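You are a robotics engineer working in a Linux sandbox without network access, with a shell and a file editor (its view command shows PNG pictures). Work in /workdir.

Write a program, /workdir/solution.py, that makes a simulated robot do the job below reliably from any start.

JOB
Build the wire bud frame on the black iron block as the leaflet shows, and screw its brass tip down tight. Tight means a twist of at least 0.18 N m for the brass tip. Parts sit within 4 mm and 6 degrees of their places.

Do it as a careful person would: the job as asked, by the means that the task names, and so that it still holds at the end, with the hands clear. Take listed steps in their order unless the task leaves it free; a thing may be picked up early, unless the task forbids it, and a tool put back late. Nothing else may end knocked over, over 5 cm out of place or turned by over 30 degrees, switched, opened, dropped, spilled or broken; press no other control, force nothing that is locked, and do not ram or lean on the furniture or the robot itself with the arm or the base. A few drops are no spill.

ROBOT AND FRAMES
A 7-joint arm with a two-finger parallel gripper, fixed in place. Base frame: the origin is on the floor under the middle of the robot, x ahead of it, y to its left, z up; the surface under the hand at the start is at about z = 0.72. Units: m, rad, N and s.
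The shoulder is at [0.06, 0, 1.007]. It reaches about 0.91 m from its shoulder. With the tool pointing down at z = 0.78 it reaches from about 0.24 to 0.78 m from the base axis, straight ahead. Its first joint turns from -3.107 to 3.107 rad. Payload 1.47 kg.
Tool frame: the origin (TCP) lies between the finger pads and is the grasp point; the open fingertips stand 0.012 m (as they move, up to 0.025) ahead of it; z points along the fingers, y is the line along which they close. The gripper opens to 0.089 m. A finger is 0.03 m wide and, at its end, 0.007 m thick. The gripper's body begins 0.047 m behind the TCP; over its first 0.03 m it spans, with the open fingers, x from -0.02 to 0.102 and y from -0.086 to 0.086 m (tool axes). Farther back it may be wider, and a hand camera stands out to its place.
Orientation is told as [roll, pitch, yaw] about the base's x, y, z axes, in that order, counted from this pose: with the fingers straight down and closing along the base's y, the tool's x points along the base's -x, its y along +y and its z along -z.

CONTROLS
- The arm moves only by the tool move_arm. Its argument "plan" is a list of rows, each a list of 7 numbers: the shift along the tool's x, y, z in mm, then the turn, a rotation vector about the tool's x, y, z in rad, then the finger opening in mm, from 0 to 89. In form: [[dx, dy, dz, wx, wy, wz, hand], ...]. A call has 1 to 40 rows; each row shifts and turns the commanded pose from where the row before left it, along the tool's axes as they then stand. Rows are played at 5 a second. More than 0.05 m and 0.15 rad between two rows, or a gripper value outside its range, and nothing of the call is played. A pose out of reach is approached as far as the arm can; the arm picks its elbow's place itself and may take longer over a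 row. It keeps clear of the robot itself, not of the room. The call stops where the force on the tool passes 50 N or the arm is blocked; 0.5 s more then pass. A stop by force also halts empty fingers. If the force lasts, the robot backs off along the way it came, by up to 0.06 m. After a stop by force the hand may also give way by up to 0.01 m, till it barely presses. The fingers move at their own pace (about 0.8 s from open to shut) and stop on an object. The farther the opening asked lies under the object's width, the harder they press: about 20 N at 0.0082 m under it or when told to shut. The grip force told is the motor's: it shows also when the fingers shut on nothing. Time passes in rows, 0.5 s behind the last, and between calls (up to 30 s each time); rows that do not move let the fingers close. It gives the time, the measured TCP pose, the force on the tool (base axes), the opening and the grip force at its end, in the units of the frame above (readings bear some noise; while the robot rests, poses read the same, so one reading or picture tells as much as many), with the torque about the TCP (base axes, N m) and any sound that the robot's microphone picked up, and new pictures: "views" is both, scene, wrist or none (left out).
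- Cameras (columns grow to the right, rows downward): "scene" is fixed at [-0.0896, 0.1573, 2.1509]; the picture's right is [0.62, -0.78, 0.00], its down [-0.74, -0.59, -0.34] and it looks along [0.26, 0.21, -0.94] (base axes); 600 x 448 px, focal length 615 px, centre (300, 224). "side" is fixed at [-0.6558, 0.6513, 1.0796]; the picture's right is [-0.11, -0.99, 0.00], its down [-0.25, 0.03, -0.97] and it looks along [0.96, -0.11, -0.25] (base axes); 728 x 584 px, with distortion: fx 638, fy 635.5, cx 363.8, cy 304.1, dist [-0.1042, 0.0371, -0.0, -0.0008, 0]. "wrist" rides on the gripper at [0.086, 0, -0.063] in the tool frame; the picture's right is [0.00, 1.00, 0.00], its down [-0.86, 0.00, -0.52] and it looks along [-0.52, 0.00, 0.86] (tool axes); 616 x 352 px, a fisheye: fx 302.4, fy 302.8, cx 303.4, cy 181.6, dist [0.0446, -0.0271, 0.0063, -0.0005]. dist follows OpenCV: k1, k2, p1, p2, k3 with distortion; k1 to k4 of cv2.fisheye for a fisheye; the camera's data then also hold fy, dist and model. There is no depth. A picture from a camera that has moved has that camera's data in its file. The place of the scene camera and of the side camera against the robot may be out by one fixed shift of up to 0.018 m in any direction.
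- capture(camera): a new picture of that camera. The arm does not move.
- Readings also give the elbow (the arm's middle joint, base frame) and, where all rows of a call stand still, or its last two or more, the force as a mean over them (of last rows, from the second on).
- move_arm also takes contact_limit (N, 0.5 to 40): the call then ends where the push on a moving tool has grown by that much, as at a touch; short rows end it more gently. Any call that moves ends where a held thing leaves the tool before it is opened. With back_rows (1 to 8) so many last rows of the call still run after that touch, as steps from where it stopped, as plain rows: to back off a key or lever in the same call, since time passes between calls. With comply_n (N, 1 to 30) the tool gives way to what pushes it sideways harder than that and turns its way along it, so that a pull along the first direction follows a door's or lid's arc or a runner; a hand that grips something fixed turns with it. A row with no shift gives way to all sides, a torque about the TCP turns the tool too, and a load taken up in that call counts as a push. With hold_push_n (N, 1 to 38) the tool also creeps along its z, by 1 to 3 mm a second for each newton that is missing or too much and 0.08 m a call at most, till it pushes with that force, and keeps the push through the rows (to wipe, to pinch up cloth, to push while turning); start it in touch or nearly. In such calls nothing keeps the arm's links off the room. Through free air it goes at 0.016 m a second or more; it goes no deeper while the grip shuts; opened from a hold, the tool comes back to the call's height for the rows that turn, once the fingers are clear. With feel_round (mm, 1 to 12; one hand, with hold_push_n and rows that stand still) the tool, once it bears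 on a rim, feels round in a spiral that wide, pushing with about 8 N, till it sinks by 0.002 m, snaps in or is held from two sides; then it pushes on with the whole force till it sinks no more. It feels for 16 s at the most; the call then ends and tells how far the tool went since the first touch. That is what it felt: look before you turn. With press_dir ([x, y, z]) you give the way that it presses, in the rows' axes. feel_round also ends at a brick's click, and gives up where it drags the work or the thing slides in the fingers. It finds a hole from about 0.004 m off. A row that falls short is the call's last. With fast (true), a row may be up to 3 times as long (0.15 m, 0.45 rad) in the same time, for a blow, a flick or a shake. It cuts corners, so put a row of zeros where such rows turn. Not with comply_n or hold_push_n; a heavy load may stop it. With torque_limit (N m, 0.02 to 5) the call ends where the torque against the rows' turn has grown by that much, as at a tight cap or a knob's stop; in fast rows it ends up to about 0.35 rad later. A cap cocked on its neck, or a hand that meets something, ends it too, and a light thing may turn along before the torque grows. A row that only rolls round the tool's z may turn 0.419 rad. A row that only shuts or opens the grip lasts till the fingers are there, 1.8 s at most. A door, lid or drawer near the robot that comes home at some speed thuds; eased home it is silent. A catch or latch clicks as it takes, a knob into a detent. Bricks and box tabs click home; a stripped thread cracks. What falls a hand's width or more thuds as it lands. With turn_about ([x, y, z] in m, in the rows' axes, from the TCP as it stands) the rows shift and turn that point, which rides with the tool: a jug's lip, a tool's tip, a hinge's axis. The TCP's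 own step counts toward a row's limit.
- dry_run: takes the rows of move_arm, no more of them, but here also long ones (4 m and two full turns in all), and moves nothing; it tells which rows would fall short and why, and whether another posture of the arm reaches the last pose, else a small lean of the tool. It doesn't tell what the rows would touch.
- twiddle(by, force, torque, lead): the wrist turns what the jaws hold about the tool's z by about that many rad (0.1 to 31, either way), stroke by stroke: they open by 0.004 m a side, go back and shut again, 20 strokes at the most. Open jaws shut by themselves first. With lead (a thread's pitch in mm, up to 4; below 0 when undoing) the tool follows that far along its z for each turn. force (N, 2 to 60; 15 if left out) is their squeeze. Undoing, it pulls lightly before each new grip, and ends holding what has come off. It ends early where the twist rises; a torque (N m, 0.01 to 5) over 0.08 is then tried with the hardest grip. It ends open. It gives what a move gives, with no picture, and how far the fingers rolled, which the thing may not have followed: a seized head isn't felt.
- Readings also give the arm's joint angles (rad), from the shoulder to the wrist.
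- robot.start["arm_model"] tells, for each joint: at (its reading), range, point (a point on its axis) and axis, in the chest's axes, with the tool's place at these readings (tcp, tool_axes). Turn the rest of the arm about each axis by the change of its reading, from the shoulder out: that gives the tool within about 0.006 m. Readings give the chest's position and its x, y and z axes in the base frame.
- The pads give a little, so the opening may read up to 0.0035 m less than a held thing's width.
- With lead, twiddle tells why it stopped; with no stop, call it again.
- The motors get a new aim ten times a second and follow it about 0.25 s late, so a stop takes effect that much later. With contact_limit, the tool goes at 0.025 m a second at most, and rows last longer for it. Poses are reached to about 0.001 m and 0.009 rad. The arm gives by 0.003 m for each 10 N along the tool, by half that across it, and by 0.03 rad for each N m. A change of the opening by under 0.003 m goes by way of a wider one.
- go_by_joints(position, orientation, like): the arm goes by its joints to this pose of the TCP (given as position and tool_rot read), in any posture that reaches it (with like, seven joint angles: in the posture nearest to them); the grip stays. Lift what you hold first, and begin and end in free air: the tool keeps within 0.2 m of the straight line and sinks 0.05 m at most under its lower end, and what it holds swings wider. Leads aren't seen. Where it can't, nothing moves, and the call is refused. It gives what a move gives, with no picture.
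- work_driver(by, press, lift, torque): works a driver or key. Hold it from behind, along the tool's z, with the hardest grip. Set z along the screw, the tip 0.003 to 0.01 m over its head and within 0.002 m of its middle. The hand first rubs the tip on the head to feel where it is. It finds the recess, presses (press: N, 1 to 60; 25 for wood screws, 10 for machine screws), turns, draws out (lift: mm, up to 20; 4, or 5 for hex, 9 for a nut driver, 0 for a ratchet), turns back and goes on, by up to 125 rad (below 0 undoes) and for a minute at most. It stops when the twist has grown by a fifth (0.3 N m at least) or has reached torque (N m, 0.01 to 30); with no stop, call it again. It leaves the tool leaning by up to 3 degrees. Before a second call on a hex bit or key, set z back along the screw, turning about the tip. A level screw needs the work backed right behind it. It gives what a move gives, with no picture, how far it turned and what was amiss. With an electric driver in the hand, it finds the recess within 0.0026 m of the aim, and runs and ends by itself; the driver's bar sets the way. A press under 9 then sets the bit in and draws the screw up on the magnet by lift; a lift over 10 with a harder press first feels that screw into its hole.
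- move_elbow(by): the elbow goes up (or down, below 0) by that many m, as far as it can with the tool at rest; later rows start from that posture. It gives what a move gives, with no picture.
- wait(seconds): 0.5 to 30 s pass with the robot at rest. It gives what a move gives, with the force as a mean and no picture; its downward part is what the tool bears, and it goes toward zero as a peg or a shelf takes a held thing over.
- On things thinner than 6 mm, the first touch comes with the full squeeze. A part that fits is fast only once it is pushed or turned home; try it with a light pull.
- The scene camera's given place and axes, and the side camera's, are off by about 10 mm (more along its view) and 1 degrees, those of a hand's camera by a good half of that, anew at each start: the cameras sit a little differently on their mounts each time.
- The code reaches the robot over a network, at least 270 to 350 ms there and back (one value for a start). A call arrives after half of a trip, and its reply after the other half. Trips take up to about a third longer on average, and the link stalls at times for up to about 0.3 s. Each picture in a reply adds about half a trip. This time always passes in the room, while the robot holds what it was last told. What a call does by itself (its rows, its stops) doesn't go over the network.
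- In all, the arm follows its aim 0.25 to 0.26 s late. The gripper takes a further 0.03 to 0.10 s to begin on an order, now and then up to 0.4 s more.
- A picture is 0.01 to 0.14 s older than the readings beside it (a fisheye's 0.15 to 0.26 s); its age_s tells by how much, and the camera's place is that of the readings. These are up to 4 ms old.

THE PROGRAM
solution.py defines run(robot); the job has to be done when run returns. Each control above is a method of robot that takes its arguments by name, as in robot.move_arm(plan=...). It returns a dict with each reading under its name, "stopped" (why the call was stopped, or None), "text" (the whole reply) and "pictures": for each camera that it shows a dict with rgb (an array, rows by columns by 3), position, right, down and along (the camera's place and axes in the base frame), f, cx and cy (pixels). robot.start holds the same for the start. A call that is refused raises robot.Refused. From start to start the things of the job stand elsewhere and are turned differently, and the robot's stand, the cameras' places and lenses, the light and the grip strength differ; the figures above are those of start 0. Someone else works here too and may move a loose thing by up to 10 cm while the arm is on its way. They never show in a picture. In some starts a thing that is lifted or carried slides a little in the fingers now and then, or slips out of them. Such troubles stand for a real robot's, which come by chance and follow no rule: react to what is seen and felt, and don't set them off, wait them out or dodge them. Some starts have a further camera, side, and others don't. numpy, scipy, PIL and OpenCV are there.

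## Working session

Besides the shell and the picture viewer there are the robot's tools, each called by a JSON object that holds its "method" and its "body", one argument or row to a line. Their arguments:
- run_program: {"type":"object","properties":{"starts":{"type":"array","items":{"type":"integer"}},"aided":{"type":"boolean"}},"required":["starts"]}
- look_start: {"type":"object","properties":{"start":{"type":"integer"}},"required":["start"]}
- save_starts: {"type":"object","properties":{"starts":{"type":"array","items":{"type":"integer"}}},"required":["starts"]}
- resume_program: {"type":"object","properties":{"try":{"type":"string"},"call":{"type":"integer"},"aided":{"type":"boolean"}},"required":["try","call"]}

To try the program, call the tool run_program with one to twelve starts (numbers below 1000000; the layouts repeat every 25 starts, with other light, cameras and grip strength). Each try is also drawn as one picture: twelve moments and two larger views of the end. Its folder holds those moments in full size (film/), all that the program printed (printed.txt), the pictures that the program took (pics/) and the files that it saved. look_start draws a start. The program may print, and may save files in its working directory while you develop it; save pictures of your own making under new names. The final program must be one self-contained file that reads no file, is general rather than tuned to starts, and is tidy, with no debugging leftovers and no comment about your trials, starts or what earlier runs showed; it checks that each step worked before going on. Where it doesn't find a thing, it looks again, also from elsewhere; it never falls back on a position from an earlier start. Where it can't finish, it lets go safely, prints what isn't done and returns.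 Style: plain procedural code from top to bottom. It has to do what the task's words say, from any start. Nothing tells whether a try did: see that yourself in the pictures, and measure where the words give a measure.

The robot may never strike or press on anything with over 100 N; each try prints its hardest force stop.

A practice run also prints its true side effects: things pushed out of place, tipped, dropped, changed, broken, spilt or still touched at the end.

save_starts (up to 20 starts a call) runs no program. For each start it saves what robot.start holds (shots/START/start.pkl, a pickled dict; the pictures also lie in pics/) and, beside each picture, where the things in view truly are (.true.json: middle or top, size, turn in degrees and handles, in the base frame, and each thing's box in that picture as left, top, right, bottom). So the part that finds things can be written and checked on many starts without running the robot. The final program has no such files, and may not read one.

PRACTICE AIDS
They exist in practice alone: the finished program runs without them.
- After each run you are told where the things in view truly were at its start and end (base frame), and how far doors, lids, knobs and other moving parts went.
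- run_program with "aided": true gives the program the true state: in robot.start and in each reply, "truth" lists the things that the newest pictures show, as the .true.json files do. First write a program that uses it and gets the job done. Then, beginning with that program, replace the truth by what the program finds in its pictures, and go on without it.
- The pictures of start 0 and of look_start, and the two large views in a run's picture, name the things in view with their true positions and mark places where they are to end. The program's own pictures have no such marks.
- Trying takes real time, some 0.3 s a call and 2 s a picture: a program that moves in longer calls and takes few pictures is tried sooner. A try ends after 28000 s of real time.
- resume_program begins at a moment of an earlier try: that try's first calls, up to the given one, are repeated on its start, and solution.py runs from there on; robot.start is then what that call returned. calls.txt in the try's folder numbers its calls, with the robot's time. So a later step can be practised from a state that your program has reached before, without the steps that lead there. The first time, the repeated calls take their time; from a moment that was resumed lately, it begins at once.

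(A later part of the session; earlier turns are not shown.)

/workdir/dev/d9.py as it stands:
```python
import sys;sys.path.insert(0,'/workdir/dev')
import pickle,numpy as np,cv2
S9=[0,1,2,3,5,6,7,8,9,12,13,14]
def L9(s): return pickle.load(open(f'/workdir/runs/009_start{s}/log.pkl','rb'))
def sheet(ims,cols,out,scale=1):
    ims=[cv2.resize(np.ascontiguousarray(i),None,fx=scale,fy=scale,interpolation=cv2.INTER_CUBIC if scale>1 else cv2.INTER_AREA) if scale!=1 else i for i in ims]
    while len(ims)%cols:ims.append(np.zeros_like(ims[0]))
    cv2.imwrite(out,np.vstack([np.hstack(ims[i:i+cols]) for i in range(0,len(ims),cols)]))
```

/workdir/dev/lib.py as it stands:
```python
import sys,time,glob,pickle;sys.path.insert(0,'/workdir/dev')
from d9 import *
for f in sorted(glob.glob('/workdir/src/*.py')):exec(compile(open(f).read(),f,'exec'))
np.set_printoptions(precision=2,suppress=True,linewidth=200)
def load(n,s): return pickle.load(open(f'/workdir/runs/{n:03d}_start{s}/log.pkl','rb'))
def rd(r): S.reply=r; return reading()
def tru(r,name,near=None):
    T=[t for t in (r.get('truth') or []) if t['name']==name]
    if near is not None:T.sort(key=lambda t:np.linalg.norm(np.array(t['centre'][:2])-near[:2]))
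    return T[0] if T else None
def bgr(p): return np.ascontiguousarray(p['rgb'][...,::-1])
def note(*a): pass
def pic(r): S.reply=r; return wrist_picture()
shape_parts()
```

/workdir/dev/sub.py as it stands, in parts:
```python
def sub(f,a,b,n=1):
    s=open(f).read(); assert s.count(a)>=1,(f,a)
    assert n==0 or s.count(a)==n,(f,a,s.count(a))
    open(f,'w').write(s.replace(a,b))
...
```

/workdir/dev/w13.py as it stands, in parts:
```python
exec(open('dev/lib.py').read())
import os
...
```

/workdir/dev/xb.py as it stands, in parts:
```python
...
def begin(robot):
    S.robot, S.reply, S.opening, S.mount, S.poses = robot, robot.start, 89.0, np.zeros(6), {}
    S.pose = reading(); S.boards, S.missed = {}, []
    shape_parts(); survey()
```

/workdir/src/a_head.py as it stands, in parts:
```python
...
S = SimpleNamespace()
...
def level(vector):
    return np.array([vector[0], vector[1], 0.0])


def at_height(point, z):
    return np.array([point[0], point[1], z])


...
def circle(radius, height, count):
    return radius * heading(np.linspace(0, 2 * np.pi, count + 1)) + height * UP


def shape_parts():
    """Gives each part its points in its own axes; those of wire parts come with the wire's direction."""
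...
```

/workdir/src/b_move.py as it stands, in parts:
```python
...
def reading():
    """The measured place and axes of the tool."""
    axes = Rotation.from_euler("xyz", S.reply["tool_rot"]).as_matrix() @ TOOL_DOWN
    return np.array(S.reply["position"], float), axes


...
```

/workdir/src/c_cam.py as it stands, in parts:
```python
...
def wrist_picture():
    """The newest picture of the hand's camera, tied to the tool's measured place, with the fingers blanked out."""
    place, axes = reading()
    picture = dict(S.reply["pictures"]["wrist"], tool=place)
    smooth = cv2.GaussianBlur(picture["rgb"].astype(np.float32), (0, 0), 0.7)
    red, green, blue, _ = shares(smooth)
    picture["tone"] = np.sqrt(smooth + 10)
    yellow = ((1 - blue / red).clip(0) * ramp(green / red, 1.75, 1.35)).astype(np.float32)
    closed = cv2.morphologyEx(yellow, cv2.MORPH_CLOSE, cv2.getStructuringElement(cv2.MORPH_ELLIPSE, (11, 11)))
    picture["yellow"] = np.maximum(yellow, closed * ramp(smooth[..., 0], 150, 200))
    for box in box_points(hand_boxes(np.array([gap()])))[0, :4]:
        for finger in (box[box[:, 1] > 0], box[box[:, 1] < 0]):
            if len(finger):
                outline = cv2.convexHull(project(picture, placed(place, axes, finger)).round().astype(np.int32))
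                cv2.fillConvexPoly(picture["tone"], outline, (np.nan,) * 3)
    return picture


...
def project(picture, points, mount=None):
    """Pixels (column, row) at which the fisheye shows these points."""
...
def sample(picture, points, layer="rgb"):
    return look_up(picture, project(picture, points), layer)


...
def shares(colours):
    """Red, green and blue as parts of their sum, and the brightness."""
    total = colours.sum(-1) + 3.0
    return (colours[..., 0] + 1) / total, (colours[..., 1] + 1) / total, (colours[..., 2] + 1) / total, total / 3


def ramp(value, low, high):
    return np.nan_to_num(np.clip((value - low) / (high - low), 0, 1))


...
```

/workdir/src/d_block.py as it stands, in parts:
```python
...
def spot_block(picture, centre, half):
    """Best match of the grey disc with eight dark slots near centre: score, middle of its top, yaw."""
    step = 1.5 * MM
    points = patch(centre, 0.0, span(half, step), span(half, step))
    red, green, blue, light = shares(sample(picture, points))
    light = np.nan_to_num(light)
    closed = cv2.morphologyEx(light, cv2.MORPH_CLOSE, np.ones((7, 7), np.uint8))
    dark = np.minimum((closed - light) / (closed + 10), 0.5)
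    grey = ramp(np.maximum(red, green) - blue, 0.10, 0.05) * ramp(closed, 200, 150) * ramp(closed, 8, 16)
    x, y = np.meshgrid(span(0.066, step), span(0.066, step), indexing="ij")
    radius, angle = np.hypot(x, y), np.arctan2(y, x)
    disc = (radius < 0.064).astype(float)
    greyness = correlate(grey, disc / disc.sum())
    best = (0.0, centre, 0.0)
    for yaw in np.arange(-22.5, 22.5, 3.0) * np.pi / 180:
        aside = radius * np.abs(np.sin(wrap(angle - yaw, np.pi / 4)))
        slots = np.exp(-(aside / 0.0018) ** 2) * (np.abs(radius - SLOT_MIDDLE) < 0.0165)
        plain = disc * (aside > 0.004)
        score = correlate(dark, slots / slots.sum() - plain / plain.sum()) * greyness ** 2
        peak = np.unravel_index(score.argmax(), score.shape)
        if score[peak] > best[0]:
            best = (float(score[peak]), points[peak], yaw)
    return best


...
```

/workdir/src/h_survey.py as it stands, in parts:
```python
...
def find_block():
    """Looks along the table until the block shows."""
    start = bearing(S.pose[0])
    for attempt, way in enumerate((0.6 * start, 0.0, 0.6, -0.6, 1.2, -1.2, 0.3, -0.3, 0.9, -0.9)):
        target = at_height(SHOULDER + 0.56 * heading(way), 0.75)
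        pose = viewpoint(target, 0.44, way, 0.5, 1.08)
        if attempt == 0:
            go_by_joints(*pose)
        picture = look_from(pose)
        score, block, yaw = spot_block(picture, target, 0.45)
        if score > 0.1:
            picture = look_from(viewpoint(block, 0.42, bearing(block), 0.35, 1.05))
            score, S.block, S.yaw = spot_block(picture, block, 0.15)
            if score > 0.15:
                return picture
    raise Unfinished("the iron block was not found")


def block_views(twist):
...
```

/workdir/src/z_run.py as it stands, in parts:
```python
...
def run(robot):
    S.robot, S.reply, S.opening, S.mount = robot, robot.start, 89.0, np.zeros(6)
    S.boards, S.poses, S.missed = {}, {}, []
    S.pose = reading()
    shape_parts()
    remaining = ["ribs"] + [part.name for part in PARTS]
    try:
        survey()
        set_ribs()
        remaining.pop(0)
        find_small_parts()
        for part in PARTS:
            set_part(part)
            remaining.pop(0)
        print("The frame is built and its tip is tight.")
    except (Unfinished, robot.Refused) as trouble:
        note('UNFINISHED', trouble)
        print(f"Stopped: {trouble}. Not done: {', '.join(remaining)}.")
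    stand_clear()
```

```bash
cd /workdir && python3 - <<'E'
exec(open('dev/sub.py').read())
sub('src/c_cam.py','''    """The newest picture of the hand's camera, tied to the tool's measured place, with the fingers blanked out."""
    place, axes = reading()
    picture = dict(S.reply["pictures"]["wrist"], tool=place)
    smooth = cv2.GaussianBlur(picture["rgb"].astype(np.float32), (0, 0), 0.7)
''','''    """The newest picture of the hand's camera, tied to the tool's place, without colour cast, the fingers blanked out."""
    place, axes = reading()
    picture = dict(S.reply["pictures"]["wrist"], tool=place)
    picture["rgb"] = (picture["rgb"] * S.balance).astype(np.float32)
    smooth = cv2.GaussianBlur(picture["rgb"], (0, 0), 0.7)
''')
sub('src/d_block.py','''    red, green, blue, light = shares(sample(picture, points))
''','''    *colour, light = shares(sample(picture, points))
''')
sub('src/d_block.py','ramp(np.maximum(red, green) - blue, 0.10, 0.05)','ramp(np.ptp(colour, axis=0), 0.20, 0.13)')
sub('src/h_survey.py','''    """Looks along the table until the block shows."""''','''    """Looks along the table until the block shows; its grey tells the camera's colour cast. Gives a picture of it."""''')
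sub('src/h_survey.py','''            if score > 0.15:
                return picture''','''            if score > 0.15:
                grey = np.nanmedian(sample(picture, S.block + circle(0.05, 0.0, 90)[None])[0], 0)
                S.balance = grey.mean() / grey
                note('balance', score, S.balance)
                return wrist_picture()''')
sub('src/z_run.py','''    S.robot, S.reply, S.opening, S.mount = robot, robot.start, 89.0, np.zeros(6)
''','''    S.robot, S.reply, S.opening = robot, robot.start, 89.0
    S.mount, S.balance = np.zeros(6), np.ones(3)
''')
sub('dev/xb.py','S.pose = reading(); S.boards','S.balance = np.ones(3); S.pose = reading(); S.boards')
sub('dev/lib.py','shape_parts()','shape_parts(); S.balance=np.ones(3)')
E
cat > dev/w14.py <<'E'
exec(open('dev/lib.py').read())
seen=pickle.load(open('/tmp/first.pkl','rb')); S.mount=np.zeros(6)
out=[]
for s,(n,P,blk,m) in seen.items():
    row=[s]
    for gain in (np.ones(3), m.mean()/m*[1.2,1,0.78], m.mean()/m*[0.85,1,1.15]):
        S.balance=gain; p=pic(P[0]); 
        target=at_height(blk,0.75)
        sc,b,yaw=spot_block(p,target,0.45)
        row+=[sc,np.linalg.norm(level(b-blk))*1000]
    S.balance=np.ones(3); p=pic(P[0])
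    yy,xx=np.mgrid[:352,:616]; hull=cv2.convexHull(project(p,blk+circle(0.075,0,30)).astype(np.int32)); cv2.fillConvexPoly(p['rgb'],hull,(30,120,30))
    row.append(spot_block(p,target,0.45)[0])
    out.append(row)
out=np.array(out); 
for k in (1,3,5): print(np.sort(out[:,k])[:8], np.sort(out[:,k+1])[-4:])
print('false',np.sort(out[:,7])[-8:])
print(out[np.isin(out[:,0],[229,231])])
E
python3 dev/w14.py; cat src/e_board.py src/f_prong.py
```

```text
[0.07 0.1  0.1  0.14 0.15 0.16 0.17 0.18] [14.77 17.56 18.25 18.55]
[0.04 0.04 0.05 0.08 0.08 0.09 0.11 0.12] [ 17.56  18.25  18.55 397.5 ]
[0.07 0.1  0.1  0.14 0.15 0.16 0.17 0.18] [14.77 17.56 18.25 18.55]
false [0.09 0.09 0.09 0.09 0.1  0.1  0.1  0.1 ]
[[229.     0.25   5.41   0.15   5.41   0.26   5.41   0.08]
 [231.     0.34   4.5    0.28   4.5    0.35   4.5    0.08]]

# ---------------------------------------------------------------- seeing the boards and the leaflet

def table_height():
    return S.block[2] - BLOCK_HEIGHT


def cloth_and_wood(colours):
    """How much each colour looks like the green cloth, and like the dull brown of a board."""
    red, green, _, light = shares(colours)
    return ramp(green - red, 0.04, 0.12), ramp(green - red, 0.06, 0.02) * ramp(light, 150, 110)


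def spot_board(picture, side):
    """Best match of a brown board on the cloth, left (1) or right (-1) of the block: score, middle, yaw."""
    step = 4 * MM
    centre = at_height(S.block, table_height() + BOARD_HEIGHT)
    x, y = np.meshgrid(span(0.115, step), span(0.205, step), indexing="ij")
    outside = np.maximum(np.abs(x) - BOARD_HALF[0], np.abs(y) - BOARD_HALF[1])
    inner, border = (outside < -0.002) * np.where(outside > -0.02, 3.0, 1.0), 1.0 * (outside > 0.002)
    best = (0.0, centre, 0.0)
    for yaw in bearing(S.block) + span(0.8, 0.04):
        points = patch(centre + side * 0.33 * heading(yaw + np.pi / 2), yaw, span(0.26, step), span(0.36, step))
        cloth, wood = cloth_and_wood(sample(picture, points))
        score = correlate(wood - cloth, inner / inner.sum()).clip(0) * correlate(cloth, border / border.sum())
        peak = np.unravel_index(score.argmax(), score.shape)
        if score[peak] > best[0]:
            best = (float(score[peak]), points[peak], yaw)
    return best


def board_edges(picture, centre, yaw, reach):
    """Points on the board's upper edges, where they stand against the cloth, each with its side's number."""
    steps = span(reach, 0.5 * MM)
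    eye = camera(picture)[0]
    found = []
    for side in range(4):
        outward = heading(yaw + side * np.pi / 2)
        middle = centre + BOARD_HALF[side % 2] * outward
        if (eye - middle) @ outward > 0:
            continue
        points = patch(middle, yaw + side * np.pi / 2, steps, span(BOARD_HALF[1 - side % 2] - 0.01, 0.005))
        for row, colours in zip(points.swapaxes(0, 1), sample(picture, points).swapaxes(0, 1)):
            inner, outer = colours[:4].mean(0), colours[-4:].mean(0)
            if np.isnan(colours).any() or cloth_and_wood(inner)[1] < 0.3 or cloth_and_wood(outer)[0] < 0.9:
                continue
            tint = colours[:, 1] - colours[:, 0]
            share = (tint - tint[:4].mean()) / (tint[-4:].mean() - tint[:4].mean())
            within = (1 - ramp(share, 0.2, 0.8)).mean()
            found.append((side, row[0] + (row[-1] - row[0]) * within))
    return found


def fit_board(picture, centre, yaw):
    """Fits the board's outline: its middle, its yaw and the number of edge points that agree."""
    agreeing = 0
    for reach in (0.014, 0.006, 0.005):
        edges = board_edges(picture, centre, yaw, reach)
        if len(edges) < 20:
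            return centre, yaw, 0
        sides, points = np.array([edge[0] for edge in edges]), np.array([edge[1] for edge in edges])

        def misses(x):
            outward = heading(x[2] + sides * np.pi / 2)
            edge = ((points - np.r_[x[:2], 0]) * outward).sum(1) - BOARD_HALF[sides % 2] - x[3]
            return np.r_[edge, 0.1 * (x[:2] - centre[:2]), 0.3 * x[3]]

        fit = least_squares(misses, [*centre[:2], yaw, 0], x_scale=MM, loss="soft_l1", f_scale=0.3 * MM)
        centre, yaw = at_height(fit.x, centre[2]), fit.x[2]
        agreeing = int((np.abs(fit.fun) < MM).sum())
    return centre, yaw, agreeing



def spot_leaflet(pictures):
    """The middle of the leaflet's lower edge and its yaw: where paper begins behind the block's cloth."""
    step = 4 * MM
    x, y = np.meshgrid(span(0.024, step), span(LEAFLET_HALF + 0.04, step), indexing="ij")
    inner = (x > 0) & (np.abs(y) < LEAFLET_HALF)
    kernel = inner / inner.sum() - ~inner / (~inner).sum()
    fits = []
    for yaw in table_yaw() + span(0.3, 0.025):
        points = patch(on_table(0.17, 0.05), yaw, span(0.1, step), span(0.4, step))
        colours = np.array([sample(picture, points) for picture in pictures])
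        red, green, _, light = shares(colours)
        paper = ramp(green - red, 0.06, 0.02) * ramp(red - green, 0.06, 0.03) * ramp(light, 50, 80)
        score = correlate(paper.sum(0) / np.maximum(np.isfinite(light).sum(0), 1) - 0.5, kernel)
        fits.append((score.max(), (points[np.unravel_index(score.argmax(), score.shape)], yaw)))
    return best_of(fits)

# ---------------------------------------------------------------- seeing a rib

def prong_end(picture, expected, outward, aside, length, width):
    """Where a rib's lowest prong, seen end-on from above, ends: the point at the expected height, and its contrast.

    The end is sought within length of the expected point along outward, and within width along aside.
    """
    step = 0.25 * MM
    along, across = span(length + 0.007, step), span(width + 0.003, step)
    points = expected + along[:, None, None] * outward + across[None, :, None] * aside
    colours = ndimage.gaussian_filter(np.nan_to_num(sample(picture, points)), (0, 1.5, 0))
    colours = np.sqrt(colours + 10)
    left, middle, right = colours[:, :-24], colours[:, 12:-12], colours[:, 24:]
    wire = np.minimum(np.linalg.norm(middle - left, axis=2), np.linalg.norm(middle - right, axis=2))
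    seen = ramp(wire, 0.4, 1.6)
    total = np.cumsum(seen, 0)
    score = ((total[28:-28] - total[:-56]) - (total[56:] - total[28:-28])) / 28
    score += 0.02 * ndimage.uniform_filter1d(wire, 28, 0)[14:-42]
    row, column = np.unravel_index(score.argmax(), score.shape)
    profile = wire[row + 16:row + 41, column]
    inside = np.median(profile[2:9])
    end = along[row + 22] + step * (ramp(profile[6:], 0.3 * inside, 0.7 * inside).sum() - 0.5)
    weight = np.clip(wire[row + 14:row + 26].mean(0) - 0.5 * inside, 0, None)[max(column - 8, 0):column + 9] + 1e-9
    offset = weight @ across[12:-12][max(column - 8, 0):column + 9] / weight.sum()
    return expected + end * outward + offset * aside, float(score[row, column])
```

```bash
cd /workdir && grep -n -E "large|small hoop|hinge|DROP|LOST|MISSED" runs/036_start227/notes.txt | grep -v -E "refit|hover|plan|stereo brass" | cut -c1-190 | head -60; grep -n "51\b" runs/036_start227/calls.txt | grep -i -E "force|stop" | head -3 | cut -c1-250
```

```text
75:[164|446] stereo large hoop 0.897 [ 632.36 -386.56  739.77] [ 632.88 -396.73  743.84] [-0.01  0.    1.  ]
85:[174|473] held large hoop 0.704 0.704 moved [2.2  0.23 2.07] [ 0.39 -0.91  0.09] 6.300
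86:[174|473] setting large hoop 3.919 [661.75 -24.53 878.77] roll -1.806
87:[175|476] held large hoop 0.676 0.676 moved [-0.86  1.17 -0.39] [-0.13  0.21 -0.02] 6.300
88:[181|488] lowered large hoop [ 2.95 -0.93 -0.86] False 6.300 [ 1.22  1.26 -0.15]
90:[188|505] onframe large hoop 0.713 [-0.08  0.68 -0.68] 0.705
91:[190|514] stereo small hoop 0.840 [633.09 350.27 739.77] [632.86 349.24 743.45] [ 0.01 -0.    1.  ]
101:[201|543] held small hoop 0.581 0.581 moved [-0.31  0.02  4.52] [ 0. -0.  0.] 76.700
102:[201|543] setting small hoop 3.515 [661.75 -24.53 923.77] roll 0.551
103:[202|546] held small hoop 0.577 0.577 moved [ 0.77 -0.28 -1.97] [-0. -0. -0.] 76.700
104:[208|557] lowered small hoop [-0.89 -1.25 -2.1 ] False 76.700 [0. 0. 0.]
106:[217|573] onframe small hoop 0.728 [-0.4  -0.89  1.03] 1.394
133:[254|683] DROP 1 10 11 [  16.13 -258.23   20.63]
134:[254|683] LOST brass tip chest axes: [[1.0, 0.0, 0.0], [0.0, 1.0, 0.0], [0.0, 0.0, 1. [0.6828, -0.2824, 0.7704]
165:[289|794] DROP 2 27 28 [  25.37 -125.18  113.93]
166:[289|794] LOST brass tip stops so far: 1, the hardest at 51 N [0.6895, -0.1492, 0.8637]
182:[309|854] DROP 3 33 34 [ -7.59 166.1   10.63]
183:[309|854] LOST brass tip stops so far: 1, the hardest at 51 N [0.651, 0.1414, 0.7604]
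195:[328|908] DROP 4 11 18 [  -5.66 -294.32  245.43]
196:[328|908] LOST brass tip stops so far: 1, the hardest at 51 N [0.6617, -0.3189, 0.9952]
212:[347|967] DROP 5 19 25 [ -5.81 300.99 200.23]
213:[347|967] LOST brass tip stops so far: 1, the hardest at 51 N [0.6502, 0.2763, 0.95]
```

```bash
cd /workdir && sed -n 135,166p runs/036_start227/notes.txt | grep -v refit | cut -c1-170; python3 - <<'E'
exec(open('dev/lib.py').read())
L=load(36,227)
for i,r in enumerate(L):
    if r['stopped'] and 254<i<300: print(i,r['tag'],r['stack'][:3],r['stopped'][:110],np.array(r['position'])*1000,r['wrist_force'])
idx=[i for i,r in enumerate(L) if r.get('pictures') and 254<i<290]; print([(i,L[i]['tag']) for i in idx])
E
```

```text
[259|698] stereo brass tip 0.674 [ 685.92 -284.27  739.77] [ 648.22 -309.16  739.9 ] [-0.63 -0.55 -0.54]
[259|698] plan brass tip 26.000 cost 35.393 28.767 gap [0.3] lean -0.900 1.101 roll 1.030
[259|698] plan brass tip 35.000 cost 34.528 31.006 gap [0.3] lean -0.100 0.329 roll -0.423
[262|710] hover brass tip 0.663 [ 646.6  -309.3   739.76] [-0.79 -0.53 -0.31]
[262|710] plan brass tip 26.000 cost 35.028 28.940 gap [0.3] lean -0.900 1.101 roll 0.985
[262|710] plan brass tip 35.000 cost 34.165 31.176 gap [0.3] lean -0.100 0.329 roll -0.468
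[264|716] hover brass tip 0.710 [ 647.55 -309.76  739.66] [-0.78 -0.55 -0.31]
[264|716] plan brass tip 26.000 cost 35.124 29.009 gap [0.3] lean -0.900 1.101 roll 1.001
[264|716] plan brass tip 35.000 cost 34.242 31.273 gap [0.3] lean -0.100 0.329 roll -0.452
[267|723] touch [0.1  0.58 0.13] [-0.9  0.8  1.9]
[268|725] shut 36.000 [-1.2 -1.2  1.4] [ 0.1  -0.12 -0.57]
[269|729] setting brass tip 2.196 [ 683.6  -284.59  741.77] roll -0.881
[271|735] putdown -1.524 [ 1.16 -0.11  0.8 ]
[276|750] stereo brass tip 0.704 [ 684.76 -284.7   739.77] [ 683.82 -269.1   740.74] [-0.79 -0.02 -0.62]
[276|750] plan brass tip 26.000 cost 19.888 16.995 gap [2.5] lean 1.200 0.371 roll -2.533
[276|750] plan brass tip 35.000 cost 26.805 25.635 gap [7.76] lean 0.000 0.000 roll -0.968
[280|767] hover brass tip 0.804 [ 682.48 -271.06  742.07] [-0.96 -0.26  0.  ]
[280|767] plan brass tip 26.000 cost 18.001 16.936 gap [2.5] lean 1.200 0.371 roll -2.458
[280|767] plan brass tip 35.000 cost 26.741 25.635 gap [7.8] lean 0.000 0.000 roll -0.895
[282|772] hover brass tip 0.671 [ 682.45 -270.97  741.93] [-0.97 -0.26  0.  ]
[282|772] plan brass tip 26.000 cost 18.273 17.216 gap [2.5] lean 1.200 0.371 roll -2.463
[282|772] plan brass tip 35.000 cost 26.705 25.635 gap [7.66] lean 0.000 0.000 roll -0.900
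[285|780] shut 26.100 [-1.5  0.6  0.6] [0.09 2.38 1.5 ]
[286|784] setting brass tip 6.416 [ 561.45 -229.09  746.77] roll 0.167
[289|794] DROP 2 27 28 [  25.37 -125.18  113.93]
[289|794] LOST brass tip stops so far: 1, the hardest at 51 N [0.6895, -0.1492, 0.8637]
270 putdown ['play', 'move', 'put_down'] stopped in row 1: the force on the tool changed by as much as was asked; the commanded pose now lies on the ro [ 684.2 -280.1  764.1] [-0.9, -0.6, -1.3]
287 carry ['bring', 'put_down', 'set_part'] stopped in row 3: the force on the tool passed its limit at 51 N (the readings are from after the stop); the c [ 689.9 -148.8  863.1] [-2.2, -1.4, 4.7]
[(257, 'stereo'), (258, 'stereo'), (261, 'hover'), (263, 'hover'), (267, 'shut'), (268, 'carry'), (269, 'bring'), (274, 'stereo'), (275, 'stereo'), (279, 'hover'), (281, 'hover'), (284, 'shut'), (285, 'carry'), (288, 'carry')]
```

```bash
cd /workdir && grep -A14 LOST runs/036_start224/notes.txt | cut -c1-170 | head -18; echo; grep -A40 LOST runs/036_start230/notes.txt | grep -v -E "refit|board|stereo (crown|brass)|search (crown|brass)" | cut -c1-170 | head -34; python3 - <<'E'
exec(open('dev/lib.py').read())
ims=[]
for s in (224,230):
    L=load(36,s); P=[r for r in L if r.get('pictures') and r['tag'] in('ribsearch','ribstereo')]
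    ims.append(np.hstack([bgr(r['pictures']['wrist']) for r in (P[1],P[2])]))
cv2.imwrite('/tmp/a.png',np.vstack(ims))
E
```

```text
[94|233] LOST stopped in row 11: the held thing left the tool; t [0.605, -0.3204, 1.1066] []
[96|237] look [-6.8   4.95  0.  ] 0.022
[102|250] board 1 [617.81 219.88 728.8 ] 3.593 129
[103|255] board -1 [ 623.84 -403.66  728.8 ] -3.943 211
[104|259] search crown cup 0.924 [ 723.13 -221.59  735.82]
[106|268] stereo crown cup 0.911 [ 723.13 -221.59  735.82] [ 723.74 -221.39  736.76] [0.13 0.09 0.99]
[106|268] refit crown cup 0.911 0.856 tilt 9.124 [-0.74 -0.26 -2.3 ]
[108|276] search brass tip 0.338 [ 554.83 -415.76  739.5 ]
[109|281] search brass tip 0.542 [ 542.19 -343.63  726.44]
[111|292] stereo brass tip 0.684 [ 542.19 -343.63  726.44] [ 544.22 -351.77  747.38] [ 0.02 -0.02  1.  ]
[111|292] refit brass tip 0.684 0.682 tilt 1.553 [ 0.26 -0.05  0.54]
[115|310] rough [18.4  16.19 14.84 14.55 14.45 14.38 13.85 13.6 ]
[115|310] ribsearch 0.223 [ 582.32 -502.87  753.86] [ 0.06  1.   -0.04]
[119|346] rough [15.33 14.38 14.1  13.52 11.97 11.94 11.74 11.67]
[119|346] ribsearch 0.178 [ 596.45 -355.59  851.48] [0.03 0.98 0.21]

[16|64] LOST stopped in row 11: the held thing left the tool; t [0.6566, 0.1507, 1.119] []
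[18|68] look [-6.5  -4.96  0.  ] 0.314
[35|143] rough [20.6  19.87 19.85 19.75 19.43 19.36 19.34 19.3 ]
[35|143] ribsearch 0.200 [842.16 120.26 748.97] [-0.99  0.1  -0.03]
[39|175] rough [21.56 20.38 17.41 17.37 17.32 17.05 16.68 16.66]
[39|175] ribsearch 0.277 [662.    73.64 826.18] [-0.13  0.68  0.73]
[41|198] ribstereo 0.490 [660.69  77.74 829.57] [-0.05  0.74  0.67] [-0.16 -0.67  0.73]
[41|198] plan rib 31.000 cost 34.593 30.265 gap [41.09] lean -0.600 0.313 roll -1.460
[41|198] plan rib 3.000 cost 111.446 5.571 gap [78.04] lean 0.000 0.788 roll 0.112
[41|198] stand 3.123 [632.98  66.16 725.76] [False, False, False]
[41|198] plan rib 31.000 cost 34.593 30.265 gap [41.09] lean -0.600 0.313 roll -1.460
[41|198] plan rib 3.000 cost 111.446 5.571 gap [78.04] lean 0.000 0.788 roll 0.112
[44|218] hover rib 0.515 [660.61  77.66 829.57] [-0.16 -0.67  0.73]
[44|218] plan rib 31.000 cost 33.083 30.265 gap [41.13] lean -0.600 0.313 roll -1.461
[44|218] plan rib 3.000 cost 111.268 5.571 gap [78.] lean 0.000 0.790 roll 0.110
[46|227] hover rib 0.486 [660.63  77.67 829.46] [-0.16 -0.67  0.73]
[46|227] plan rib 31.000 cost 33.119 30.265 gap [40.85] lean -0.600 0.316 roll -1.463
[46|227] plan rib 3.000 cost 111.365 5.571 gap [77.94] lean 0.000 0.788 roll 0.107
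[49|236] shut 32.600 [-0.4 -0.9  1.5] [-0.87 -1.2  -1.48]
[50|241] heldrib 0.057 0.088 [-0.27 -0.51 -0.37] [-1.37  0.49  0.01] 32.600
[50|241] stand 3.145 [632.98  66.16 725.76] [False, False, False]
[51|245] heldrib 0.063 0.093 [-0.37 -0.36 -0.51] [-0.49  0.34  0.71] 32.600
[54|254] top 0.000 [ 89.94 -64.37 372.  ]
[54|254] slide 1.500
[55|255] slide -1.159
[55|255] slide -1.159
[55|255] slide -1.159
[55|255] slide -1.159
[55|255] slide -1.159
[55|255] slide -1.159
[55|255] slide -1.159
[55|255] slide -1.159
[55|255] slide -1.159
```

View /tmp/a.png

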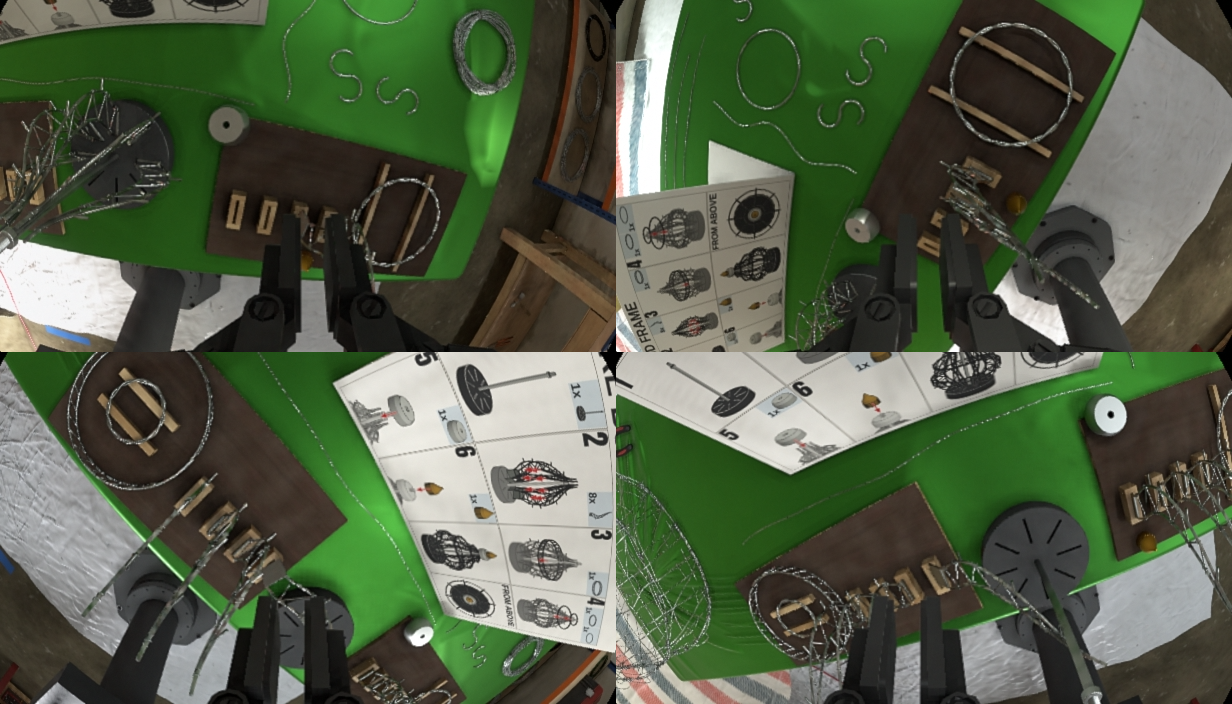

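```bash
cd /workdir && python3 - <<'E'
exec(open('dev/lib.py').read())
np.set_printoptions(precision=0,suppress=True,linewidth=200)
L=load(36,230)
for i in range(46,64):
    r=L[i]; print(i,r['tag'],r['stack'][1:3],len(r['call'][1].get('plan',[])),np.array(r['position'])*1000,np.degrees(r['tool_rot']),round(r['finger_gap']*1000,1),str(r['stopped'])[:60],[l[:90] for l in r['text'].splitlines() if 'reach' in l or 'sound' in l])
cv2.imwrite('/tmp/a.png',np.vstack([np.hstack([bgr(L[i]['pictures']['wrist']) for i in p]) for p in ((45,48),(49,50))]))
E
grep -v -E "refit|board|stereo (crown|brass)|search (crown|brass)|slide|rough" runs/036_start230/notes.txt | tail -16 | cut -c1-150
```

```text
46 reach ['close_on', 'recover_rib'] 1 [673. 123. 836.] [ 14.  12. 109.] 44.5 None []
47 reach ['close_on', 'recover_rib'] 1 [672. 122. 800.] [ 14.  12. 109.] 44.5 None []
48 shut ['fingers', 'close_on'] 4 [671. 122. 800.] [ 14.  12. 109.] 32.6 None []
49 riblift ['stand_rib_up', 'recover_rib'] 16 [ 675.  123. 1177.] [ -9.  14. 104.] 32.6 None []
50 ribturn ['stand_rib_up', 'recover_rib'] 17 [ 671.  120. 1179.] [-10.  17. 112.] 32.6 None ['out of reach, approached as far as the arm can: row 2 (row 2: joint 4 at its end (1 is at ']
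51 slide ['slide_rib_in', 'stand_rib_up'] 26 [ 672.  122. 1180.] [ -8.  20. 115.] 32.6 None ['out of reach, approached as far as the arm can: row 1 (row 1: joint 4 at its end (1 is at ']
52 slide ['move', 'touch_down'] 21 [ 676.  122. 1169.] [ -8.  20. 115.] 32.6 None ['out of reach, approached as far as the arm can: row 17 (row 17: joint 4 at its end (1 is a']
53 slide ['press_down', 'slide_rib_in'] 5 [ 678.  122. 1166.] [ -8.  20. 115.] 32.6 None ['out of reach, approached as far as the arm can: row 5 (row 5: joint 4 at its end (1 is at ']
54 slide ['press_down', 'slides_under'] 4 [ 680.  122. 1163.] [ -8.  20. 115.] 32.6 None []
55 slide ['press_down', 'slides_under'] 4 [ 682.  124. 1160.] [ -8.  20. 115.] 32.6 None ['out of reach, approached as far as the arm can: row 3 (row 3: joint 4 at its end (1 is at ']
56 slide ['press_down', 'slides_under'] 4 [ 682.  125. 1158.] [ -8.  20. 115.] 32.6 None ['out of reach, approached as far as the arm can: row 3 (row 3: joint 4 at its end (1 is at ']
57 slide ['press_down', 'slides_under'] 4 [ 684.  127. 1156.] [ -8.  20. 115.] 32.6 None ['out of reach, approached as far as the arm can: row 3 (row 3: joint 4 at its end (1 is at ']
58 slide ['press_down', 'slides_under'] 4 [ 685.  128. 1154.] [ -8.  20. 115.] 32.6 None ['out of reach, approached as far as the arm can: row 3 (row 3: joint 4 at its end (1 is at ']
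59 slide ['press_down', 'slide_rib_in'] 31 [ 686.  129. 1154.] [ -8.  20. 116.] 32.6 None ['out of reach, approached as far as the arm can: row 1 (row 1: joint 4 at its end (1 is at ']
60 slide ['move', 'slide_rib_in'] 8 [ 685.  129. 1176.] [ -8.  20. 116.] 32.6 None []
61 slide ['slide_rib_in', 'stand_rib_up'] 26 [ 684.  131. 1178.] [ -3.  28. 126.] 32.6 None ['out of reach, approached as far as the arm can: row 2 (row 2: joint 4 at its end (1 is at ']
62 slide ['move', 'touch_down'] 21 [ 686.  132. 1171.] [ -3.  28. 126.] 32.6 None ['out of reach, approached as far as the arm can: row 10 (row 10: joint 4 at its end (1 is a']
63 slide ['press_down', 'slide_rib_in'] 5 [ 688.  133. 1168.] [ -3.  27. 127.] 32.6 None ['out of reach, approached as far as the arm can: row 5 (row 5: joint 4 at its end (1 is at ']
[116|406] ribstereo 0.777 [797.27  65.21 722.56] [-0.04  0.    1.  ] [-0.14 -0.99 -0.  ]
[116|406] plan rib 31.000 cost 122.116 118.668 gap [2.5] lean -0.500 0.500 roll -1.979
[116|406] plan rib 31.000 cost 122.116 118.668 gap [2.5] lean -0.500 0.500 roll -1.979
[116|406] plan rib 31.000 cost 21.175 16.324 gap [0.3] lean 0.500 0.500 roll 1.150
[116|406] plan rib 31.000 cost 21.175 16.324 gap [0.3] lean 0.500 0.500 roll 1.150
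[122|419] hover rib 1.017 [797.32  65.19 722.59] [-0.14 -0.99 -0.  ]
[122|419] plan rib 31.000 cost 20.950 16.360 gap [0.3] lean 0.500 0.500 roll 1.151
[125|426] hover rib 0.914 [797.42  65.23 722.57] [-0.14 -0.99 -0.  ]
[125|426] plan rib 31.000 cost 21.016 16.402 gap [0.3] lean 0.500 0.500 roll 1.151
[125|426] plan rib 31.000 cost 126.930 119.766 gap [2.5] lean -0.600 0.600 roll -2.003
[125|426] plan rib 31.000 cost 123.378 119.690 gap [2.5] lean -0.600 0.600 roll -2.009
[125|426] plan rib 31.000 cost 123.494 117.649 gap [2.5] lean -0.400 0.400 roll -1.949
[125|426] plan rib 31.000 cost 251.545 119.690 gap [2.5] lean -0.600 0.600 roll -2.042
[125|426] plan rib 31.000 cost 275.449 117.926 gap [2.5] lean -0.400 0.400 roll -2.105
[125|426] drag 128.945 [-0.   -0.03  0.  ] 5
[125|426] UNFINISHED a rib has fallen where the hand cannot take it
```

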